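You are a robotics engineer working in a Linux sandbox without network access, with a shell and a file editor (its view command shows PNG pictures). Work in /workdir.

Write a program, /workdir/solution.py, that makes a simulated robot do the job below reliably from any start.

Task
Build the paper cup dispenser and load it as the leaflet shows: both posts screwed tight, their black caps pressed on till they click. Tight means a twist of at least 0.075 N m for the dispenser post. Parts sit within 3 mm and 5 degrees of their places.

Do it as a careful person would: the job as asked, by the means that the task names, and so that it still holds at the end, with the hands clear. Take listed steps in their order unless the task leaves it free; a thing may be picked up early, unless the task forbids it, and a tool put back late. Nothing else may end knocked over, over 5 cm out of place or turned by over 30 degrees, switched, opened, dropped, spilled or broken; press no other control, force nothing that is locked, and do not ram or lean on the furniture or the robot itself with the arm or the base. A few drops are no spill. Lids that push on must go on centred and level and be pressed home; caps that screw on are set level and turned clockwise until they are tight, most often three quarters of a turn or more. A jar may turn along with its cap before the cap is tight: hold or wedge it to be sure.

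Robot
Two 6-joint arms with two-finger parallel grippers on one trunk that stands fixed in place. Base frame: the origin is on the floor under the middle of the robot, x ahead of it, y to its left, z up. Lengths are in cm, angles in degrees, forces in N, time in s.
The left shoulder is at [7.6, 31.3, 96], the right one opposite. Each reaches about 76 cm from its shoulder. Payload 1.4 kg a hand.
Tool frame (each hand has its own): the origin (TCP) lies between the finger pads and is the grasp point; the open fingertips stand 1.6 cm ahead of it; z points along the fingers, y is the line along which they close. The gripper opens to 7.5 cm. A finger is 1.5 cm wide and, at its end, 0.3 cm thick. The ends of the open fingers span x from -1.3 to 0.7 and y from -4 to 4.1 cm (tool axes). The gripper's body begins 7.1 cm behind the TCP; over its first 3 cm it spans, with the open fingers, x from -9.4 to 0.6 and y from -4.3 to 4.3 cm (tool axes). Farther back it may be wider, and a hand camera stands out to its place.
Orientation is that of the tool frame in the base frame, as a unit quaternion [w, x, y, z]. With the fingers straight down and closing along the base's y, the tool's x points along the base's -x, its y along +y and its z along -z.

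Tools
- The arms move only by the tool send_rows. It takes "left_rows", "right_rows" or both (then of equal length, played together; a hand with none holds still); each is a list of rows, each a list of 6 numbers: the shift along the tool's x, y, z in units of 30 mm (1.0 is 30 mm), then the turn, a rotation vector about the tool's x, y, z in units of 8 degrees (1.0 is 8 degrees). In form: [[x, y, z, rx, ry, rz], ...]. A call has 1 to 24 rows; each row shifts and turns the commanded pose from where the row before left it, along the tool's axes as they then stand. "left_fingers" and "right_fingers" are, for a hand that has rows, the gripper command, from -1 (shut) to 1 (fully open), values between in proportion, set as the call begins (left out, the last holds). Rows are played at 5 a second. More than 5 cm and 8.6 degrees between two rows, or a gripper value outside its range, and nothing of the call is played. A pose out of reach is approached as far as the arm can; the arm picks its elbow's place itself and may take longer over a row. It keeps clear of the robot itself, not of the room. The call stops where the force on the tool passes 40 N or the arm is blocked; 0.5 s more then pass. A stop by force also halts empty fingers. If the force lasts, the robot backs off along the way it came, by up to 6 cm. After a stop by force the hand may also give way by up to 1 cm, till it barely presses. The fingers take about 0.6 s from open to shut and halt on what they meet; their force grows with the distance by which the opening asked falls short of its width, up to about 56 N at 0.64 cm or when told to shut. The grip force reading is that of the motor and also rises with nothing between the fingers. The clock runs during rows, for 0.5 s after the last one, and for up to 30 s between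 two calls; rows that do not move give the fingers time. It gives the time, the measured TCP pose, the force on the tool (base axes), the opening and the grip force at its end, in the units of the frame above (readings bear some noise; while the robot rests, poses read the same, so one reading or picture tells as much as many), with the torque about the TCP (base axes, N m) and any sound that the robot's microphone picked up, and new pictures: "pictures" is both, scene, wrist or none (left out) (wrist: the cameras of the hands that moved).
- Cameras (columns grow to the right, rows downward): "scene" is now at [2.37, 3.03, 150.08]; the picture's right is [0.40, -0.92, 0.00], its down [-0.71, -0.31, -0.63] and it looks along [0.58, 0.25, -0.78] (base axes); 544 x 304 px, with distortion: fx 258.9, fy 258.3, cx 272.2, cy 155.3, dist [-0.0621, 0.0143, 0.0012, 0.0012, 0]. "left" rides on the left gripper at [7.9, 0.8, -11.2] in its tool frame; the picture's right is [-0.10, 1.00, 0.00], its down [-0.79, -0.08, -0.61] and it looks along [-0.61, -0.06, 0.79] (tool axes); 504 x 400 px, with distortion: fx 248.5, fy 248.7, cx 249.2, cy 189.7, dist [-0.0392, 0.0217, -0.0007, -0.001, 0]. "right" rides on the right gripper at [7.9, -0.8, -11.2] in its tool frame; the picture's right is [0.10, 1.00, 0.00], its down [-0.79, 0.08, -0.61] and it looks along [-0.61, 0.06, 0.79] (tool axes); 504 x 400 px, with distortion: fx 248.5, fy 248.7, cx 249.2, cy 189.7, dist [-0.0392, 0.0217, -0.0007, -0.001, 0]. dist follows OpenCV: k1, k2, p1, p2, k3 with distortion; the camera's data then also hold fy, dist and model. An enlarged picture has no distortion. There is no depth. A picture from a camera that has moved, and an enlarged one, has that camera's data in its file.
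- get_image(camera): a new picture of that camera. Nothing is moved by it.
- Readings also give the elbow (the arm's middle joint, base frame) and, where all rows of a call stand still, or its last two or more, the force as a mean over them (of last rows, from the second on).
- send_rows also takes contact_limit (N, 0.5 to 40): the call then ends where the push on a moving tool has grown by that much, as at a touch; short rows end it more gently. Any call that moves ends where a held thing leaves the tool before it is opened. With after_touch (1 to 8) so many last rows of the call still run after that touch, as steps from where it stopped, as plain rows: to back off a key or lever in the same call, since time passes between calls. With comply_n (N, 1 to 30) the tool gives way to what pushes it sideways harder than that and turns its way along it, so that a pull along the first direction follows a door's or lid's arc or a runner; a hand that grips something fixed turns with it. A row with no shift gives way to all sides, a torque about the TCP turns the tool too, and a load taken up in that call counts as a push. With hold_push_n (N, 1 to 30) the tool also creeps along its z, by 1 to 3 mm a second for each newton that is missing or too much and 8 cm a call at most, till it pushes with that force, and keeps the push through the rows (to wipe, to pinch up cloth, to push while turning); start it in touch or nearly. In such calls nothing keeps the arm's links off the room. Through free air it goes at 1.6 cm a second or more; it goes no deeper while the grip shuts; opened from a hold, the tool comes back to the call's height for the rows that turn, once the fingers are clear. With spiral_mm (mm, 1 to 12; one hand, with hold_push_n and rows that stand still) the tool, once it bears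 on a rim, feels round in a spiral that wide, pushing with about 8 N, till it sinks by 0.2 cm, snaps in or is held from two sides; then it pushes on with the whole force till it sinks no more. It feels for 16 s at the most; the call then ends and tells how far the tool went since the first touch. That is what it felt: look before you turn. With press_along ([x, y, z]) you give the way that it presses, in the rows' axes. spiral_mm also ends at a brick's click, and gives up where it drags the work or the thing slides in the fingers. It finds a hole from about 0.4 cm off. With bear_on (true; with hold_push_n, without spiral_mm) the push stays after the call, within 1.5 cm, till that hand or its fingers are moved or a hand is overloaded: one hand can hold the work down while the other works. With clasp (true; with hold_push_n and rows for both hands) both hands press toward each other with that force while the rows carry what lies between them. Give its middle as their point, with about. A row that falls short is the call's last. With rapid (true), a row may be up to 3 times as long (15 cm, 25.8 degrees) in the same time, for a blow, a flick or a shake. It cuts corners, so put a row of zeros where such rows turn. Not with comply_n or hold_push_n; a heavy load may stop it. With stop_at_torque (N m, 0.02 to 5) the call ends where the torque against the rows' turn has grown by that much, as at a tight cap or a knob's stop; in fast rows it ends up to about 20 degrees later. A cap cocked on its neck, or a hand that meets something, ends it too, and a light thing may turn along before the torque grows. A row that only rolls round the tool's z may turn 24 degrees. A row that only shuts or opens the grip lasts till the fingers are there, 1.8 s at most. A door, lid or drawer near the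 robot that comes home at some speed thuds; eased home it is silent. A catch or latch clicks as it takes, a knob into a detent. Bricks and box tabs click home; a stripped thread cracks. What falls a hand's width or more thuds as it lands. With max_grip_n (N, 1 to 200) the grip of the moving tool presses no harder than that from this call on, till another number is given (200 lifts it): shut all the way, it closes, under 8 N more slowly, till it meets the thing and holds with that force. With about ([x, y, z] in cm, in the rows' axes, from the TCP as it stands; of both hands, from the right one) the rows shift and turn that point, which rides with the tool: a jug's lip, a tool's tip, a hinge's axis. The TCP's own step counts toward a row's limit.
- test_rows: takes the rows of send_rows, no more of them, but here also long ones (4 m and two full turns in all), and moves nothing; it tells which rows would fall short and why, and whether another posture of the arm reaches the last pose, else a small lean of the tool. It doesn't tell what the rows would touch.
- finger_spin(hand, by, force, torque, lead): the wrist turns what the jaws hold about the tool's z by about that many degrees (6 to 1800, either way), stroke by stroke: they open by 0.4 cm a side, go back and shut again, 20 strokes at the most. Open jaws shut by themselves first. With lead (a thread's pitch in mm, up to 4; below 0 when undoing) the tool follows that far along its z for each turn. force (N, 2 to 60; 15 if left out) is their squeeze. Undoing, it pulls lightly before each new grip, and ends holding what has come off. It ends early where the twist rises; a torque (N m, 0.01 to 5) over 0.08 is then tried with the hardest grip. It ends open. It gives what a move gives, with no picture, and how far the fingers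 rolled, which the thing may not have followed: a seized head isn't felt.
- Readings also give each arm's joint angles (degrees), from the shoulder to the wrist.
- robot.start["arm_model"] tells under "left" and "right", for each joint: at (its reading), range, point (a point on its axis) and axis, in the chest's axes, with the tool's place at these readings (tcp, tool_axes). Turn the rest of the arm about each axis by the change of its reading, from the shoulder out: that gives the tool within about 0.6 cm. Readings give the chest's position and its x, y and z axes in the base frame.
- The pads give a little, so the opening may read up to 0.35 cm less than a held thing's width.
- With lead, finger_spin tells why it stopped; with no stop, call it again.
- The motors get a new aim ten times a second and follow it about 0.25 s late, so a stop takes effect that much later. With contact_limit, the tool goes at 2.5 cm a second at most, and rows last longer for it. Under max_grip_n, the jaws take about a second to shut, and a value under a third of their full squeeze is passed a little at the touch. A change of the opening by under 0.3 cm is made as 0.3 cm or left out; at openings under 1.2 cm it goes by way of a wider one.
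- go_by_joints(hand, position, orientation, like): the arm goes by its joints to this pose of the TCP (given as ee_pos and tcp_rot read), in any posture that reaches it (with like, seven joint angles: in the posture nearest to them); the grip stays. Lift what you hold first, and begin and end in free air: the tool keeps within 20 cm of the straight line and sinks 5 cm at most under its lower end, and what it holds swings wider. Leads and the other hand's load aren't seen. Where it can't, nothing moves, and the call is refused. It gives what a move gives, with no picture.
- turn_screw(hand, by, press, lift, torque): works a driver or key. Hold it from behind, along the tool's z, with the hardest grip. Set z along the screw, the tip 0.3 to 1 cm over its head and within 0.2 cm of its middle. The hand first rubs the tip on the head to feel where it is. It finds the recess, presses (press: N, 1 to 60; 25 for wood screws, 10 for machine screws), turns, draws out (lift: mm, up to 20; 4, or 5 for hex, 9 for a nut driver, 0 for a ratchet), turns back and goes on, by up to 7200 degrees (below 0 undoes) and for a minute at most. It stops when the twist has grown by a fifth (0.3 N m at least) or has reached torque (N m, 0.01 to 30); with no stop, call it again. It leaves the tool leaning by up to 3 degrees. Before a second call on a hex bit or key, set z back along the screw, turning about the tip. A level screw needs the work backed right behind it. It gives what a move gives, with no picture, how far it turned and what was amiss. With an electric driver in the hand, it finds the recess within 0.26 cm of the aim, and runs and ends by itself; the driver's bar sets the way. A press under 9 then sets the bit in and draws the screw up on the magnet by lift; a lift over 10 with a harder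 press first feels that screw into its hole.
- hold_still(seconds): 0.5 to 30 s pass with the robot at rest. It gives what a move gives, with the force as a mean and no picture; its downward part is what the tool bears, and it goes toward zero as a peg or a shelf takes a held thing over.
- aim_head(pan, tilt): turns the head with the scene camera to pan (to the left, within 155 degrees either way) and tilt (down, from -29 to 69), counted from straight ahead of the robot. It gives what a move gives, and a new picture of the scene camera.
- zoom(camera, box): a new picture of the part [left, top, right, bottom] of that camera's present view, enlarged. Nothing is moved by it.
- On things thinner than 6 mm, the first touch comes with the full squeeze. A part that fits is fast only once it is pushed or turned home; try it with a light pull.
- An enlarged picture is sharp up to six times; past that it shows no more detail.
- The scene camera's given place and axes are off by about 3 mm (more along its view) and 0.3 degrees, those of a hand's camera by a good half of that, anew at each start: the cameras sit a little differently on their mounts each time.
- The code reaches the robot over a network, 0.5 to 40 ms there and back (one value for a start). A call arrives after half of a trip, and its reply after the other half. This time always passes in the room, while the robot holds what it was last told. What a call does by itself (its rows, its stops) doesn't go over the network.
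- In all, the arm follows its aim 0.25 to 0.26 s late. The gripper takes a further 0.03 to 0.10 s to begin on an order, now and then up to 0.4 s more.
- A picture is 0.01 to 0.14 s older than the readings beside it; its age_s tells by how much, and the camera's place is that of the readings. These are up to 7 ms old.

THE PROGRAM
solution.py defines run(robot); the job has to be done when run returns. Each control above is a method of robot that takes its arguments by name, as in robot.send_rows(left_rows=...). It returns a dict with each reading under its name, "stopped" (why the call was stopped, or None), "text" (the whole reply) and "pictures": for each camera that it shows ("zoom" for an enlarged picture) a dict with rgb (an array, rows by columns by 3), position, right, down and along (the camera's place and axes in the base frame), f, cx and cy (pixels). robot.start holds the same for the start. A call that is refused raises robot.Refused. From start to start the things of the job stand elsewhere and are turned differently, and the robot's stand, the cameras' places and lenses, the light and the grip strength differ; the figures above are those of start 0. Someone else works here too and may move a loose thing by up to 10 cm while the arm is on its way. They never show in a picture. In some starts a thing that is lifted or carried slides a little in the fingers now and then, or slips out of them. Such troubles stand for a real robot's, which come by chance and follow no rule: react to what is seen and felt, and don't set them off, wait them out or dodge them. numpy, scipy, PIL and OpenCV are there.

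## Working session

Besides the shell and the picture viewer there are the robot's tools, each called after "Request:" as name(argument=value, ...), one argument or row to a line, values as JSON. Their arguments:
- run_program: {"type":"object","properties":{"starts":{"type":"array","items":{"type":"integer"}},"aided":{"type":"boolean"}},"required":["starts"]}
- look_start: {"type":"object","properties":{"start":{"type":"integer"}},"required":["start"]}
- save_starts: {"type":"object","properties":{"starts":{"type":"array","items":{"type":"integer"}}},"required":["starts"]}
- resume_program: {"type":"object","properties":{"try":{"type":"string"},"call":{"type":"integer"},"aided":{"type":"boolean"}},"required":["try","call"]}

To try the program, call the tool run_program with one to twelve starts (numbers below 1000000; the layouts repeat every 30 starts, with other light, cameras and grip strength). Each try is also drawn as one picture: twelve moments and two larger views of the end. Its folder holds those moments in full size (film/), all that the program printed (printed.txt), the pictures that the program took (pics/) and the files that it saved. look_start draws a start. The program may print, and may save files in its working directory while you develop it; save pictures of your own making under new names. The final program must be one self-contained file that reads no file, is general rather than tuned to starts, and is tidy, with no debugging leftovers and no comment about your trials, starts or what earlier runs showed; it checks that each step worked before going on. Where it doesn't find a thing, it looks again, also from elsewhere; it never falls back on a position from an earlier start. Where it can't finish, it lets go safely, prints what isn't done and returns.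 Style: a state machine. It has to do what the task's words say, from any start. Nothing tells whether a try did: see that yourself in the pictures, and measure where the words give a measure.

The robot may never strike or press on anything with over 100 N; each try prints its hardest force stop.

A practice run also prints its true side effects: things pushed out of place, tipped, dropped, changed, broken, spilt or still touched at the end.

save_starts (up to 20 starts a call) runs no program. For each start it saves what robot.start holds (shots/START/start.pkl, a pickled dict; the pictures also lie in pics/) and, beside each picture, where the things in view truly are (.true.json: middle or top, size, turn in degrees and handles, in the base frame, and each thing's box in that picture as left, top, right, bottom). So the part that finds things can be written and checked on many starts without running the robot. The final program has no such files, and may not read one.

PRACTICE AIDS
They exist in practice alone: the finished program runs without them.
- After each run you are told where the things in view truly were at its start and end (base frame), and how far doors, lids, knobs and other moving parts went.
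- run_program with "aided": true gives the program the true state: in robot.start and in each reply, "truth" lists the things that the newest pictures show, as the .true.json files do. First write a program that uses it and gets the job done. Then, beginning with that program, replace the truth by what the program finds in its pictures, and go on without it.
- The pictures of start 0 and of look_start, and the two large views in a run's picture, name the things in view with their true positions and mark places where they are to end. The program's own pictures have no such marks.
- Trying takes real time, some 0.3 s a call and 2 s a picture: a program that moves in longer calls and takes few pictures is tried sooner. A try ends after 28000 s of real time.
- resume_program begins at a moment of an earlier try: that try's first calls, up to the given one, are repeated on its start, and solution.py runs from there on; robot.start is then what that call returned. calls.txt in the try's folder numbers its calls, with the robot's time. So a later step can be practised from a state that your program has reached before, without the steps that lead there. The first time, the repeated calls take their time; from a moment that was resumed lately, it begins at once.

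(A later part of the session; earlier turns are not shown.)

```bash
cd /workdir && cat src/45_arm.py
```

```text
# ---------------------------------------------------------------- the arms

FULL_OPENING = 7.5
JOINT_SIGN = {'left': vec(-1, 1, 1, 1, 1, 1), 'right': vec(1, 1, 1, 1, -1, -1)}
FRICTION = vec(0.19, 0.62, 0.35, 0.2, 0.3, 0.3)  # degrees by which a moving joint trails its aim
SCATTER = vec(0.035, 0.14, 0.25, 0.09, 0.11, 0.13)
REVERSAL = vec(1.1, 1.7, 1.3, 0.8, 1.1, 1.3)  # how many times its friction a joint takes up when it turns back
STIFFNESS = np.radians(vec(80, 75, 75, 10, 10, 10))  # N m for a degree
CLOSE = vec(0.04, 0.04, 0.25, 0.9, 0.9, 0.9)  # slack in place and in turn, along and about the base's axes
LEVER = np.radians(vec(42, 45, 35, 24, 17, 10))  # how far a degree of each joint moves the hand
CAMERA_MOUNT = {side: pose((7.9, 0.8 * sign, -11.27), turn_y(-37.6) @ turn_x(3.45 * sign) @ turn_z(90 + 4.45 * sign))
                for side, sign in (('left', 1), ('right', -1))}


FINGER = np.array([(1.6, 0, 0.17), (-1.2, -2.8, 0.66), (-4.5, -8.3, 2.0), (-6.3, -9, 2.6), (-7.3, -9, 2.3)])  # z, least x, thickness


def finger_shape(sign):
    sections = [[(x, sign * y, z) for x in (back, 0.7) for y in (0, thickness)] for z, back, thickness in FINGER]
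    return [Hull(sections[0] + sections[1]), Hull(sum(sections[1:], []))]


def finger_balls():
    balls = []
    for z in (1.6, 1.1, 0.6, 0, -0.6, -1.2, -1.9, -2.7, -3.6, -4.5, -5.4, -6.3):
        back, thickness = (np.interp(-z, -FINGER[:, 0], FINGER[:, k]) for k in (1, 2))
        count = 2 + int((0.7 - back) / (0.7 if z > -2 else 1.0))
        balls += [(x, y, z, 0) for x in np.linspace(back, 0.7, count) for y in (0, thickness)]
    return np.array(balls)


def hand_balls(sign):
    """Spheres, with some margin, round the palm, the gripper's motor, the camera and its bar."""
    palm = [(x, y, -7.2, 0.85) for x in np.linspace(-8.9, 0.2, 9) for y in np.linspace(-3.8, 3.8, 8)]
    rim = [(x, y, z, r) for x, y, z, r in np.add(palm, (0, 0, -1.1, 0)) if abs(y) > 3.7 or abs(x + 4.35) > 4.5]
    motor = [(-4.4, 0, z, 3.4) for z in np.arange(-10.5, -21, -2)]
    bar = [(x, sign * 0.06 * (x + 4.4), -12.3, 0.85) for x in np.arange(-1, 8, 0.9)]
    return np.array(palm + rim + motor + bar + [(8.9, sign * y, -12.1, 1.8) for y in (0.2, 1.4)])


def limb_balls(side, q):
    """Spheres round the wrist and the forearm."""
    _, points, axes = linkage(side, q)
    elbow, wrist, cross = points[:, 2], points[:, 3], points[:, 4]
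    balls = [(cross - 4.5 * axes[:, 4], 3.6), (cross - 7.5 * axes[:, 4], 3.8), ((cross + wrist) / 2, 4.5)]
    balls += [(wrist + share * (elbow - wrist), 5.5) for share in np.linspace(0, 1, 6)]
    return np.stack([np.c_[middle, np.full(len(q), radius)] for middle, radius in balls], 1)


FINGER_BALLS = finger_balls()


class Arm:
    """One arm. Poses given to it and read from it are true ones, as far as they are known."""

    def __init__(self, link, side):
        self.link, self.side = link, side
        self.hand = Hand(side, link.belief)
        self.camera = Body(side + ' camera', CAMERA_MOUNT[side].copy(), parent=self.hand)
        link.belief.reset(self.camera, (0.15, 0.15, 0.2, 0.2, 0.2, 0.2))
        self.fingers = [Body('finger', pose(), finger_shape(sign), self.hand) for sign in (-1, 1)]
        self.hand_balls = hand_balls(JOINT_SIGN[side][4])
        self.body = Body(side + ' arm', pose())
        self.aim, self.lead, self.bias = None, np.zeros(6), np.zeros(6)
        self.held = None

    @property
    def pose(self):
        return self.hand.local

    @property
    def q(self):
        return self.hand.q

    def take_readings(self, reply):
        self.opening, self.force = reply[self.side + '_gripper_width'], vec(*reply[self.side + '_wrist_force'])
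        self.squeeze = reply[self.side + '_grasp_force']
        q = (vec(*reply[self.side + '_joint angles'])[[0, 1, 3, 4, 5, 6]] - (0, 0, 0, 0, 90, 0)) * JOINT_SIGN[self.side]
        tool, points, axes = linkage(self.side, q)
        shifts = tool[:3, :3] @ screws(tool, points, axes)[:3]
        miss = reply[self.side + '_ee_pos'] - tool[:3, 3]
        self.hand.follow(q + shifts.T @ np.linalg.solve(shifts @ shifts.T + 0.01 * np.eye(3), miss))
        if self.aim is None:
            self.forget_aim()
        for finger, sign in zip(self.fingers, (-1, 1)):
            finger.local = pose((0, sign * self.opening / 2, 0))
        balls = self.balls(joints_for(self.side, self.pose[None]), self.opening)[0]
        self.body.shape = [Balls(balls[balls[:, 3] > 1]), Balls(np.maximum(balls[balls[:, 3] <= 1][::3], (-np.inf,) * 3 + (0.9,)))]

    def balls(self, q, opening, load=None):
        """Spheres round the arm and its load at each of some postures."""
        finger = FINGER_BALLS + (0, opening / 2, 0, 0)
        local = [finger, finger * (1, -1, 1, 1), self.hand_balls]
        if load is not None:
            local.append(np.c_[load, np.full(len(load), 0.1)])
        local, tool = np.vstack(local), forward(self.side, q)
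        middles = local[:, :3] @ tool[:, :3, :3].transpose(0, 2, 1) + tool[:, None, :3, 3]
        radii = np.broadcast_to(local[:, 3:], middles.shape[:2] + (1,))
        return np.concatenate([np.concatenate([middles, radii], -1), limb_balls(self.side, q)], 1)

    def command(self, aims, opening=None, wait=0, **options):
        """Sends the motors' aim through a list of joint angles, after some rows of waiting for the fingers."""
        rows, last = [], forward(self.side, self.aim)
        for goal in forward(self.side, np.array(aims)):
            count = math.ceil(max(np.divide(gap(last, goal), (4.9, 8.4)).max(), 1e-6))
            for target in [blend(last, goal, (k + 1) / count) for k in range(count)]:
                rows.append((untwist(inverse(last) @ target) / (3, 3, 3, 8, 8, 8)).round(6).tolist())
                last = target
        self.aim = aims[-1]
        rows = [[0, 0, 0, 0, 0, 0.02 * (-1) ** k] for k in range(wait)] + rows
        if opening is not None:
            options[self.side + '_fingers'] = float(np.clip(2 * opening / FULL_OPENING - 1, -1, 1))
        for first in range(0, len(rows), 24):
            reply = self.link.call('send_rows', **{self.side + '_rows': rows[first:first + 24]}, **options)
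            if reply['stopped']:
                self.forget_aim()
                break
        return reply

    def forget_aim(self):
        self.aim, self.lead = self.q, np.zeros(6)

    def run(self, path, free=True, **options):
        """Moves through a list of joint angles, leading each joint by its friction."""
        before, aims = self.q, []
        for q in path:
            moving = np.abs(q - before) > 0.03
            self.lead = np.where(moving, np.sign(q - before) * FRICTION, self.lead)
            aims.append(q + self.bias + self.lead)
            before = q
        reply = self.command(aims, **options)
        if free and not reply['stopped']:
            miss = path[-1] - self.q
            self.bias = self.bias + miss - 0.4 * np.clip(miss, -0.6, 0.6)
            drift = self.bias - 0.75 * np.clip(self.bias, -0.8, 0.8)
            self.aim, self.bias = self.aim - drift, self.bias - drift
        return reply

    def line(self, target, step=3.5, turn_step=7.5, **options):
        """Moves the hand straight to a pose."""
        count = math.ceil(max(np.divide(gap(self.pose, target), (step, turn_step)).max(), 1e-6))
        return self.run([self.hand.joints(blend(self.pose, target, (k + 1) / count)) for k in range(count)], **options)

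    def best_nudge(self, target, point, slack):
        """The joint steps that promise most, given that every joint that moves adds some scatter."""
        tool, points, axes = linkage(self.side, self.q)
        here = apply(self.pose, point)
        effect = np.c_[np.radians(np.cross(axes, here - points)), axes].T / slack[:, None]
        miss = np.r_[apply(target, point) - here, rotvec(target[:3, :3] @ self.pose[:3, :3].T)] / slack
        best, least = None, miss @ miss
        for chosen in itertools.product((False, True), repeat=6):
            if any(chosen):
                columns = effect[:, list(chosen)]
                steps = np.linalg.solve(columns.T @ columns + 0.3 * np.eye(sum(chosen)), columns.T @ miss)
                cost = norm(miss - columns @ steps) ** 2 + norm(columns * SCATTER[list(chosen)]) ** 2
                if cost < least:
                    best, least = np.zeros(6), cost
                    best[list(chosen)] = steps
        return best, norm(miss)

    def nudge(self, steps):
        moving = steps != 0
        reverse = moving & (np.sign(steps) != np.sign(self.lead))
        self.lead = np.where(moving, np.sign(steps) * FRICTION, self.lead)
        change = 0.85 * steps + reverse * self.lead * REVERSAL
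        self.command([self.aim + change * share for share in (0.7, 1)])

    def settle(self, target, point=(0, 0, 0), slack=CLOSE, tries=8):
        """Nudges the joints until a point of the hand is within some slack of where the target has it."""
        for _ in range(tries):
            steps, miss = self.best_nudge(target, point, slack)
            if steps is None or miss < 1:
                return True
            self.nudge(steps)
            self.bias = np.where(steps != 0, np.clip(self.aim - self.q - self.lead, self.bias - 0.2, self.bias + 0.2), self.bias)
        return False

    def owed(self, point):
        """How far the aim lies under the hand, friction apart. It grows where the hand is held up."""
        here, aimed = forward(self.side, np.array([self.q, self.aim - self.bias - self.lead]))
        return (apply(here, point) - apply(aimed, point))[2]

    def feed(self, target, point, slack=None, push=0.8):
        """Sinks with a point over its target and tells whether it got there. With a slack, it steers closely on the way."""
        for _ in range(40):
            height, owed = -self.miss(target, point)[2], max(self.owed(point), 0)
            if height < 0.06 or owed > push:
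                break
            steps = None if slack is None else self.best_nudge(raised(target, height - 0.25), point, slack * (1.5, 1.5, 0.3, 1, 1, 1))[0]
            if steps is None:
                stride = min(0.8, height + 0.1, push + 0.4 - owed)
                self.run([self.hand.joints(raised(target, height - owed - share * stride)) for share in (0.5, 1)], free=False)
            else:
                self.nudge(steps)
        return height < 0.06

    def flex(self, force, point):
        """How far the aim has to lead the joints for a point of the hand to push with some force."""
        _, points, axes = linkage(self.side, self.q)
        return np.cross(axes, (apply(self.pose, point) - points) / 100) @ force / STIFFNESS

    def wiggle(self, point, force, twist_too=0.0):
        """Pushes a point of the hand sideways, round and round and ever harder, so that what it holds finds its hole."""
        share = np.linspace(0.15, 1, 22)
        turning = np.linalg.solve(screws(*linkage(self.side, self.q)), np.r_[np.cross(point, self.pose[2, :3]) * math.pi / 180, self.pose[2, :3]])
        aims = [self.aim + s * (self.flex(force * heading(50 * k), point) + twist_too * math.sin(1.3 * k) * turning) for k, s in enumerate(share)]
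        return self.command(aims + [self.aim])

    def press(self, point, force):
        """Pushes straight down with a point of the hand and eases off again."""
        lead = self.flex(-force * UP, point)
        return self.command([self.aim + share * lead for share in (0.2, 0.4, 0.6, 0.8, 0.95, 1, 0.99, 1, 0.6, 0.3, 0)])

    def follow(self, q, room):
        """Moves along a route, the more slowly the less room there is."""
        q = np.vstack([joints_for(self.side, self.pose), q])
        strides = norm(np.diff(q, axis=0) * LEVER, axis=1)
        left = np.cumsum(strides[::-1])[::-1]
        pace = np.minimum(np.clip(1 + 1.6 * ndimage.minimum_filter1d(room, 3), 1, 4.5), 1.2 + 0.6 * left)
        time = np.r_[0, np.cumsum(np.maximum(strides / pace, np.abs(np.diff(q, axis=0)).max(1) / 7.5))]
        moments = np.linspace(0, time[-1], math.ceil(time[-1] + 1e-6) + 1)[1:]
        tools = forward(self.side, np.stack([np.interp(moments, time, joint) for joint in q.T], 1))
        return self.run([self.hand.joints(tool) for tool in tools])

    def miss(self, target, point=(0, 0, 0)):
        return apply(target, point) - apply(self.pose, point)

    def open(self, width, **options):
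        return self.command([self.aim], opening=width, **options)

    def grip(self, force):
        self.open(0, max_grip_n=force)

    @property
    def load(self):
        """Points on the part in hand, in the tool's axes."""
        return None if self.held is None else apply(self.held.local, self.held.kind.skin)


class Link:
    """The robot, with the newest readings handed on to the arms."""

    def __init__(self, robot):
        self.robot, self.belief = robot, Belief()
        self.arms = {side: Arm(self, side) for side in ARM_BASE}
        self.hand_on(robot.start)
        self.lenses = {**robot.start['pictures'], **self.call('aim_head', pan=0, tilt=56)['pictures']}
        self.head = Body('scene camera', camera_pose(self.lenses['scene']))
        self.belief.reset(self.head, (0.3, 0.3, 0.45, 0.3, 0.3, 0.3))

    def call(self, name, **arguments):
        reply = getattr(self.robot, name)(**arguments)
        self.hand_on(reply)
        return reply

    def hand_on(self, reply):
        if 'left_ee_pos' in reply:
            for arm in self.arms.values():
                arm.take_readings(reply)

    def camera(self, name):
        return self.head if name == 'scene' else self.arms[name].camera

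    def blockers(self, name):
        hands = [body for arm in self.arms.values() for body in [arm.hand] + arm.fingers]
        return hands + [arm.body for side, arm in self.arms.items() if side != name]

    def frame(self, name, points, border):
        """The middle and the size of the part of a camera's view that holds some points, and the whole view's size."""
        lens = self.lenses[name]
        full = vec(*lens['rgb'].shape[1::-1])
        if points is None:
            return full / 2, full, full
        local = apply(inverse(self.camera(name).pose), points)
        flat = local[:, :2] / np.maximum(local[:, 2:], 2)
        square = np.minimum((flat ** 2).sum(1, keepdims=True), 2)
        pixels = flat * (1 + lens['dist'][0] * square + lens['dist'][1] * square ** 2) * lens['f'] + (lens['cx'], lens['cy'])
        pixels = np.clip(pixels, 0, full)
        return (pixels.min(0) + pixels.max(0)) / 2, np.ptp(pixels, axis=0) + 2 * border * lens['f'] / max(local[:, 2].mean(), 2), full

    def zoom(self, name, middle, size, full):
        middle = np.clip(middle, size / 2, full - size / 2)
        return self.call('zoom', camera=name, box=np.r_[middle - size / 2, middle + size / 2].tolist())['pictures']['zoom']

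    def picture(self, name, points=None):
        """A picture from a camera: the whole view, or enlarged to some points."""
        middle, span, full = self.frame(name, points, 1.0)
        data = self.zoom(name, middle, full * np.clip((span / full).max(), 1 / 6, 1), full)
        return Picture(data, self.camera(name), self.blockers(name))

    def panorama(self, name, points, columns):
        """A sharp picture of some points, put together from enlarged ones."""
        middle, span, full = self.frame(name, points, 0)
        counts = vec(columns, math.ceil(columns * span[1] / span[0] - 0.1))
        pitch = span / counts
        places = itertools.product(*[np.arange(count) - (count - 1) / 2 for count in counts])
        tiles = [self.zoom(name, middle + place * pitch, np.minimum(pitch + 14, full), full) for place in places]
        return Picture(stitched(tiles), self.camera(name), self.blockers(name))


def stitched(tiles):
    """One picture from some that share their camera's place and axes."""
    f = max(tile['f'] for tile in tiles)
    starts = [-vec(tile['cx'], tile['cy']) * f / tile['f'] for tile in tiles]
    ends = [start + vec(*tile['rgb'].shape[1::-1]) * f / tile['f'] for start, tile in zip(starts, tiles)]
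    low = np.min(starts, 0)
    size, total = (np.max(ends, 0) - low).astype(int), 0
    for start, tile in zip(starts, tiles):
        scale = f / tile['f']
        weight = 1e-3 + np.outer(*[np.minimum(np.bartlett(count) * count / 40, 1) for count in tile['rgb'].shape[:2]]) ** 2
        layers = np.dstack([tile['rgb'] * weight[..., None], weight]).astype(np.float32)
        matrix = np.c_[scale * np.eye(2), start - low + (scale - 1) / 2]
        total = total + cv2.warpAffine(layers, matrix, tuple(size), borderMode=cv2.BORDER_REPLICATE)
    return dict(rgb=np.rint(total[..., :3] / total[..., 3:]).astype(np.uint8), f=f, cx=-low[0], cy=-low[1])


def camera_pose(data):
    u, _, v = np.linalg.svd(np.stack([data['right'], data['down'], data['along']], 1))
    return pose(data['position'], u @ v)
```

```bash
cd /workdir && cat src/50_planner.py src/70_job.py
```

```text
# ---------------------------------------------------------------- planning

Transfer = collections.namedtuple('Transfer', 'cost arm grasp pick place')


def upright_path(tool, heights):
    """Poses straight above some tool poses, stacked along a new first axis."""
    out = np.repeat(tool[None], len(heights), 0)
    out[..., 2, 3] += np.reshape(heights, (-1,) + (1,) * (tool.ndim - 2))
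    return out


def posture_cost(q):
    """Grows toward the joints' limits and a stretched elbow, and a little with a twisted wrist."""
    limits = (np.maximum(14 - joint_room(q), 0) / 9) ** 2 + (np.maximum(50 - q[..., 2], 0) / 18) ** 2
    return limits + (q[..., 4] / 70) ** 2 + (q[..., 5] / 130) ** 2


def crowding_cost(room):
    return np.where(room < 0.1, np.inf, 1.5 * np.maximum(1 - room / 0.8, 0) ** 2)


class Planner:
    """Finds grasps and ways that keep the arms clear of everything known."""

    def __init__(self, arms, things):
        self.arms, self.things = arms, things

    def room(self, arm, q, opening, load=None, skip=()):
        """The least distance from the arm, and from the points of its load, to anything else, at each of some postures."""
        if len(q) > 400:
            return np.concatenate([self.room(arm, q[k:k + 400], opening, load, skip) for k in range(0, len(q), 400)])
        balls = arm.balls(q, opening, load).reshape(-1, 4)
        points, radii = np.ascontiguousarray(balls[:, :3].T), balls[:, 3]
        least = np.minimum(points[2] - TABLE - radii, 3.0)
        bodies = [t for t in self.things if t not in skip and t.parent is not arm.hand]
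        for body in bodies + [other.body for other in self.arms.values() if other is not arm]:
            corners = body.corners()
            near = np.flatnonzero(points[2] - radii < corners[:, 2].max() + 3)
            for axis in (1, 0):
                span = corners[:, axis]
                near = near[np.abs(points[axis, near] - span.mean()) - radii[near] < np.ptp(span) / 2 + 3]
            if len(near):
                least[near] = np.minimum(least[near], body.distance(balls[near, :3]) - radii[near])
        return least.reshape(len(q), -1).min(1)

    def path_cost(self, arm, paths, opening, skip=()):
        """The cost of each of some short paths, given as tool poses stacked by step and then by path."""
        q = joints_for(arm.side, paths)
        cost = np.where(joint_room(q).min(0) > 4, posture_cost(q).max(0), np.inf)
        room = np.full(len(cost), 3.0)
        for step in q:
            alive = np.flatnonzero(np.isfinite(cost) & (room >= 0.1))
            if len(alive):
                room[alive] = np.minimum(room[alive], self.room(arm, step[alive], opening, skip=skip))
        return cost + crowding_cost(room)

    def pick_costs(self, arm, part, tools, opening):
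        """The cost of reaching in to each tool pose and of lifting the part from there."""
        cost = self.path_cost(arm, np.stack([tools @ pose((0, 0, -back)) for back in (0, 2, 4.5)]), opening)
        lifted = joints_for(arm.side, upright_path(tools, [3])[0])
        return np.where(joint_room(lifted) > 4, cost, np.inf)

    def place_costs(self, arm, part, tools, grasp, drop):
        """The cost of lowering the part by drop to each tool pose, of letting go and of drawing back."""
        down = upright_path(tools, np.linspace(0, drop, 2 + int(drop / 3)))
        cost = self.path_cost(arm, down, grasp.width, [part])
        alive = np.isfinite(cost)
        if alive.any():
            away = np.stack([tools[alive] @ pose((0, 0, -back)) for back in (0, 2, 4.5)])
            cost[alive] = np.maximum(cost[alive], self.path_cost(arm, away, release_opening(grasp), [part]))
        return cost

    def transfer(self, part, targets, drop, arms=None, extra=lambda grasp: 0):
        """The best way to take a part and lower it by drop to one of some poses, or None."""
        kind, options, best = part.kind, [], None
        starts = np.array([part.pose @ side @ turned for side in kind.sides for turned in kind.turns])
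        ends = np.array([target @ turned for target in targets for turned in kind.turns])
        for arm, grasp in itertools.product(arms or self.arms.values(), kind.grasps):
            floors = [reach_costs(arm, places @ grasp.tool, rise) for places, rise in ((starts, 3), (ends, drop))]
            options.append((grasp.cost + extra(grasp) + floors[0].min() + floors[1].min(), arm, grasp, floors))
        for floor, arm, grasp, (to_pick, to_place) in sorted(options, key=lambda option: option[0]):
            if floor >= (best.cost if best else np.inf):
                break
            picks, places = starts[np.isfinite(to_pick)], ends[np.isfinite(to_place)]
            pick_costs = self.pick_costs(arm, part, picks @ grasp.tool, grasp.opening)
            if floor - to_pick.min() + pick_costs.min() >= (best.cost if best else np.inf):
                continue
            place_costs = self.place_costs(arm, part, places @ grasp.tool, grasp, drop)
            cost = grasp.cost + extra(grasp) + pick_costs.min() + place_costs.min()
            if cost < (best.cost if best else np.inf):
                best = Transfer(cost, arm, grasp, inverse(part.pose) @ picks[pick_costs.argmin()], places[place_costs.argmin()])
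        return best

    def strokes(self, arm, post, tool, length):
        """Tool poses 4 degrees apart, clockwise round a post; the index of the given one, and those of the best stroke's ends."""
        axis = pose(apply(tool, post.local[:3, 3]))
        tools = np.array([axis @ pose(rotation=turn_z(angle)) @ inverse(axis) @ tool for angle in range(160, -161, -4)])
        q, given = joints_for(arm.side, tools), len(tools) // 2
        free = (joint_room(q) > 6) & (self.room(arm, q, 2.8, skip=[post]) > 0.7)
        free[given] = True
        stretches = ndimage.label(free)[0]
        within = np.flatnonzero(stretches == stretches[given])
        count = min(len(within), length // 4 + 1)
        first = within[np.convolve(posture_cost(q[within]), np.ones(count), 'valid').argmin()]
        return tools, given, first, first + count - 1

    def lookout(self, arm, points, across=None):
        """Tool poses, best first, from which the arm's camera sees some points, if it can across a direction."""
        middle, tools, sights = points.mean(0), [], []
        gaze = unit(vec(-0.3, 0, 1))
        for bearing, tilt, distance in itertools.product(range(-120, 121, 12), (25, 40, 55), (22, 27, 33, 40)):
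            axes = tool_pose((0, 0, 0), bearing, tilt)[:3, :3]
            tools.append(pose(middle - axes @ (gaze * distance + CAMERA_MOUNT[arm.side][:3, 3]), axes))
            parallel = 0 if across is None else (unit(across * (1, 1, 0)) @ heading(bearing)) ** 2
            sights.append(2.5 * parallel + distance / 15 + (55 - tilt) / 50)
        q = joints_for(arm.side, np.array(tools))
        costs = np.where(joint_room(q) > 6, sights + 0.4 * posture_cost(q), np.inf)
        order = np.argsort(costs)[:min(np.isfinite(costs).sum(), 60)]
        order = order[self.room(arm, q[order], FULL_OPENING) > 2.5] if len(order) else order
        screens = [b for other in self.arms.values() if other is not arm for b in [other.body] + other.fingers]
        for k in order:
            eye = apply(tools[k], CAMERA_MOUNT[arm.side][:3, 3])
            costs[k] += 3 * np.any([body.hides(points, eye, 0) for body in screens], 0).mean()
        return [tools[k] for k in sorted(order, key=costs.__getitem__)]

    def route(self, arm, goal, opening, load=None):
        """Postures that lead from the present one to the goal, each with the room that it has, or None."""
        ends = joints_for(arm.side, np.array([arm.pose, goal]))
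        end_room, end_places = self.room(arm, ends, opening, load), forward(arm.side, ends)[:, :3, 3]
        for margin in (1.8, 0.9, 0.4):
            def needed(q):
                away = cdist(forward(arm.side, q)[:, :3, 3], end_places)
                return np.minimum((end_room - 0.25 * np.abs(end_room) - 0.05 + 0.05 * margin * away).min(1), margin)

            nodes = via_postures(arm.side, ends)
            nodes = np.vstack([ends, nodes[self.room(arm, nodes, opening, load) > needed(nodes)]])
            lengths, edges = cdist(nodes * LEVER, nodes * LEVER) + 3, {}
            for _ in range(150):
                total, before = dijkstra(lengths, indices=0, return_predecessors=True)
                if not np.isfinite(total[1]):
                    break
                chain = [1]
                while chain[0]:
                    chain.insert(0, before[chain[0]])
                for a, b in zip(chain, chain[1:]):
                    if (a, b) not in edges:
                        q = np.linspace(nodes[a], nodes[b], int(lengths[a, b] / 1.2))[1:]
                        room = self.room(arm, q, opening, load)
                        if (room < needed(q)).any():
                            lengths[a, b] = lengths[b, a] = np.inf
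                            break
                        edges[a, b] = np.c_[q, room]
                else:
                    steps = np.vstack([edges[edge] for edge in zip(chain, chain[1:])])
                    return steps[:, :6], steps[:, 6]
        return None


def release_opening(grasp):
    return min(grasp.width + 1.2, FULL_OPENING)


def reach_costs(arm, tools, rise):
    q = joints_for(arm.side, upright_path(tools, [0, rise]))
    return np.where(joint_room(q).min(0) > 4, posture_cost(q).max(0), np.inf)


def via_postures(side, ends):
    """Postures to pass through: ways out from both ends, and others high up between them."""
    rng, tools = np.random.default_rng(0), []
    for tool in forward(side, ends):
        inward = unit((ARM_BASE[side] - tool[:3, 3]) * (1, 1, 0))
        ways = [UP, -tool[:3, 2], unit(UP + inward)] + [turn_z(angle) @ inward for angle in (-50, -25, 0, 25, 50)]
        tools += [shifted(tool, way * length) for way in ways for length in (4, 8, 14)]
    first, last = forward(side, ends)
    for share in np.linspace(0, 1, 40):
        q = ends[0] + share * (ends[1] - ends[0])
        place = ARM_BASE[side] * (1, 1, 0) + rng.uniform(26, 46) * heading(q[0] + rng.normal(0, 8)) + UP * rng.uniform(90, 112)
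        tools.append(pose(place, forward(side, q)[:3, :3]))
    q = joints_for(side, np.array(tools))
    return q[joint_room(q) > 4]
# ---------------------------------------------------------------- the job

STEPS = [(POST, 1), (POST, -1), (BLUE_PLATE, 0), (COLLAR, 0), (TUBE, 0), (WHITE_PLATE, 0), (CAP, 1), (CAP, -1), (CUPS, 0), (LID, 0)]
TIGHT = 0.11  # N m
STROKE = 120
THREAD = 1440  # degrees from the start of a post's thread to its end


class Setback(Exception):
    """Something didn't work out, and the part in question has to be found and taken anew."""


class Job:
    """The state machine. Each state is a method that returns the next one."""

    def __init__(self, robot):
        self.link = Link(robot)
        self.arms, self.belief = self.link.arms, self.link.belief
        self.things, self.fitted = [], []
        self.planner = Planner(self.arms, self.things)
        self.foot = self.part = self.plan = None
        self.setbacks = 0

    # ------------------------------------------------------------ helpers

    @property
    def arm(self):
        return self.plan.arm

    def other(self, arm):
        return next(other for other in self.arms.values() if other is not arm)

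    def look(self, *views):
        """Takes pictures, each given as a camera and the points to enlarge, and corrects all poses by them."""
        fit = self.belief.fit([self.link.picture(*view) for view in views], self.things)
        self.belief.accept(fit)
        return fit

    def travel(self, arm, goal):
        route = self.planner.route(arm, goal, arm.opening, arm.load)
        if route is None:
            raise Setback('no free way for the %s arm' % arm.side)
        if arm.follow(*route)['stopped']:
            raise Setback('the %s arm was stopped' % arm.side)

    def park(self, arm):
        sign = np.sign(ARM_BASE[arm.side][1])
        goal = tool_pose((20, 46 * sign, 99), 35 * sign)
        if gap(arm.pose, goal)[0] > 4:
            self.travel(arm, goal)

    def over(self, height):
        """The pose of the hand at which the part in it is over its place, at some height."""
        place = self.plan.place.copy()
        place[2, 3] = height
        return self.foot.pose @ place @ inverse(self.part.local)

    def offset(self):
        """Where the part is: sideways from its place, and up from the foot."""
        return apply(inverse(self.foot.pose), self.part.position) - self.plan.place[:3, 3] * (1, 1, 0)

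    def check_hold(self):
        if not -0.6 < self.arm.opening - self.plan.grasp.width < 0.4 or self.arm.opening < 0.08:
            raise Setback('the %s is not in the fingers' % self.part.name)

    def expect_slip(self, size=1.0):
        self.belief.loosen(self.part, size * vec(0.15, 0.15, 0.15, 2, 2, 0 if self.part.kind.round else 2))

    # ------------------------------------------------------------ states

    def survey(self):
        for arm in self.arms.values():
            sign = np.sign(ARM_BASE[arm.side][1])
            arm.line(tool_pose((20, 46 * sign, 99), 35 * sign), step=4.5)
        self.find_all()
        return self.calibrate

    def calibrate(self):
        for arm in self.arms.values():
            sign = np.sign(ARM_BASE[arm.side][1])
            for x, y, z, bearing, tilt in ((32, 30, 96, 0, 10), (34, 20, 92, -60, 20), (40, 32, 95, 10, 30)):
                self.travel(arm, tool_pose((x, y * sign, z), bearing * sign, tilt))
                self.look((arm.side, None))
            self.park(arm)
        return self.choose

    def choose(self):
        if len(self.fitted) == len(STEPS):
            return self.finish
        for arm in self.arms.values():
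            self.park(arm)
        self.refresh()
        kind, side = STEPS[len(self.fitted)]
        place = pose((side * np.sign(self.foot.pose[1, 0]) * POST_SPAN, 0, kind.released))
        loose = [thing for thing in self.things if thing.name == kind.name and thing.parent is None]
        plans = [(self.planner.transfer(part, [self.foot.pose @ place], kind.meets - kind.released + 1.5), part)
                 for part in sorted(loose, key=lambda part: -side * part.position[1])]
        plans = [(plan, part) for plan, part in plans if plan]
        if not plans:
            raise Setback('no way to take the %s to its place' % kind.name)
        plan, self.part = plans[0]
        self.plan = plan._replace(place=inverse(self.foot.pose) @ plan.place)
        return self.pick

    def pick(self):
        arm, part, grasp = self.arm, self.part, self.plan.grasp

        def tool(back):
            return part.pose @ self.plan.pick @ grasp.tool @ pose((0, 0, -back))

        arm.open(grasp.opening)
        self.travel(arm, tool(4.5))
        self.confirm(self.look((arm.side, None), (arm.side, part.corners())))
        arm.line(tool(1.8), step=1.5)
        self.confirm(self.look((arm.side, part.corners())))
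        arm.line(tool(0), step=1)
        arm.settle(tool(0), slack=vec(0.08, 0.08, 0.12, 1.2, 1.2, 1.2), tries=5)
        arm.grip(part.kind.force)
        self.check_hold()
        part.put(part.pose @ self.plan.pick, arm.hand)
        arm.held = part
        self.belief.reset(part, np.zeros(6))
        self.expect_slip()
        arm.line(raised(arm.pose, 3), step=1)
        self.check_hold()
        self.confirm(self.look((arm.side, part.corners())))
        return self.carry

    def confirm(self, fit):
        support, count = fit.match(self.part)
        if count > 15 and support < 0.2:
            raise Setback('the %s is not where it was' % self.part.name)

    def carry(self):
        arm, part, helper = self.arm, self.part, self.other(self.arm)
        self.travel(arm, self.over(part.kind.meets + 1.8))
        self.check_hold()
        self.expect_slip(2)
        self.cameras = [arm.side, 'scene']
        self.look((arm.side, None))
        self.confirm(self.look_close())
        lookouts = self.planner.lookout(helper, self.zone(), part.position - arm.camera.position)
        if lookouts:
            helper.open(FULL_OPENING)
            self.travel(helper, lookouts[0])
            self.look((helper.side, None))
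            self.cameras = [arm.side, helper.side]
        return self.align

    def zone(self):
        return self.part.corners((-2.5, min(self.part.kind.height, 3)))

    def look_close(self):
        return self.look(*[(camera, self.zone()) for camera in self.cameras])

    @property
    def slack(self):
        return CLOSE * (1, 1, 1, 1, 1, 6 if self.part.kind.round else 0.4)

    def align(self):
        arm, part = self.arm, self.part
        arm.line(self.over(part.kind.meets + 0.8), step=1)
        for _ in range(3):
            self.look_close()
            before = self.offset()
            arm.settle(self.over(part.kind.meets + 0.35), part.local[:3, 3], self.slack, tries=6)
            if norm(self.offset() - before) < 0.15:
                break
        return self.insert

    def lower(self, height, slack=None, wiggles=(0.8, 1.3, 1.8)):
        """Lowers the part to a height, wiggling it where it is held up, and tells whether it got there."""
        arm, point = self.arm, self.part.local[:3, 3]
        for force in wiggles:
            if arm.feed(self.over(height), point, slack):
                return True
            arm.wiggle(point, force, 0 if self.part.kind.round else 2 * force)
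        return arm.feed(self.over(height), point, slack)

    def insert(self):
        arm, part, kind = self.arm, self.part, self.part.kind
        if self.lower(max(kind.meets - 0.6, kind.caught - 0.1), self.slack):
            self.lower(kind.caught - 0.1)
        self.expect_slip()
        self.look_close()
        if self.offset()[2] < kind.caught + 0.1 and lean(part.pose) < 6:
            return self.screw if kind is POST else self.slide
        self.setbacks += 1
        if self.setbacks > 4:
            raise Setback('the %s does not go in' % part.name)
        arm.line(raised(arm.pose, kind.meets + 1.2 - self.offset()[2]), step=1)
        return self.align

    def slide(self):
        arm, part = self.arm, self.part
        heights = np.arange(self.offset()[2], part.kind.seat - 0.3, -0.2)
        q = joints_for(arm.side, np.array([self.over(height) for height in heights]))
        free = (joint_room(q) > 3) & (self.planner.room(arm, q, release_opening(self.plan.grasp), skip=[part]) > 0.3)
        lowest = min(heights[max(np.argmin(np.r_[free, False]) - 1, 0)], part.kind.released)
        self.lower(max(lowest, part.kind.seat + 0.4))
        self.lower(lowest, wiggles=())
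        return self.press if part.kind in (CAP, LID) else self.release

    def press(self):
        for force in (10, 16, 22, 28, 34):
            if 'click' in self.arm.press(self.part.local[:3, 3], force)['text']:
                break
        return self.release

    def screw(self):
        arm, post = self.arm, self.part
        self.park(self.other(arm))
        tools, at, first, last = self.planner.strokes(arm, post, self.over(1.5), STROKE)
        self.mount(1.5)

        def sweep(start, end, rise, **options):
            picks = np.linspace(start, end, 2 + abs(start - end) // 2).round().astype(int)[1:]
            return arm.run([arm.hand.joints(raised(tools[k], rise)) for k in picks], **options)

        turned = stops = 0
        while stops < 2 or turned < THREAD - 150:
            if turned > THREAD + 500 or stops > 5:
                raise Setback('the post does not get tight')
            if turned or stops:
                sweep(at, first, 0.1, opening=2.8, wait=2)
                arm.settle(tools[first], slack=vec(0.25, 0.25, 0.6, 2, 2, 2), tries=2)
                at = first
            reply = sweep(at, last, -0.3, free=False, opening=0, wait=4, max_grip_n=post.kind.force, stop_at_torque=TIGHT)
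            self.check_hold()
            before, at = at, int(np.argmin([gap(tool, arm.pose)[1] for tool in tools]))
            turned += gap(tools[before], tools[at])[1]
            stops = stops + 1 if reply['stopped'] else 0
        return self.release

    def mount(self, height):
        place = self.plan.place.copy()
        place[2, 3] = height
        self.part.put(self.foot.pose @ place, self.foot)
        self.arm.held = None
        self.belief.reset(self.part, (0.04, 0.04, 0.08, 0.3, 0.3, 0 if self.part.kind.round else 0.4))

    def release(self):
        arm = self.arm
        arm.open(release_opening(self.plan.grasp))
        self.mount(self.part.kind.seat)
        arm.line(arm.pose @ pose((0, 0, -4.5)), step=1.2)
        return self.inspect

    def inspect(self):
        self.belief.loosen(self.part, (0.05, 0.05, 0.3, 1, 1, 0))
        self.belief.loosen(self.foot, (0.05, 0.05, 0, 0, 0, 0.4))
        self.look((self.arm.side, self.part.corners()), ('scene', self.part.corners()))
        self.fitted.append(self.part)
        self.setbacks = 0
        return self.choose

    def finish(self):
        for arm in self.arms.values():
            self.park(arm)
        return None
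```

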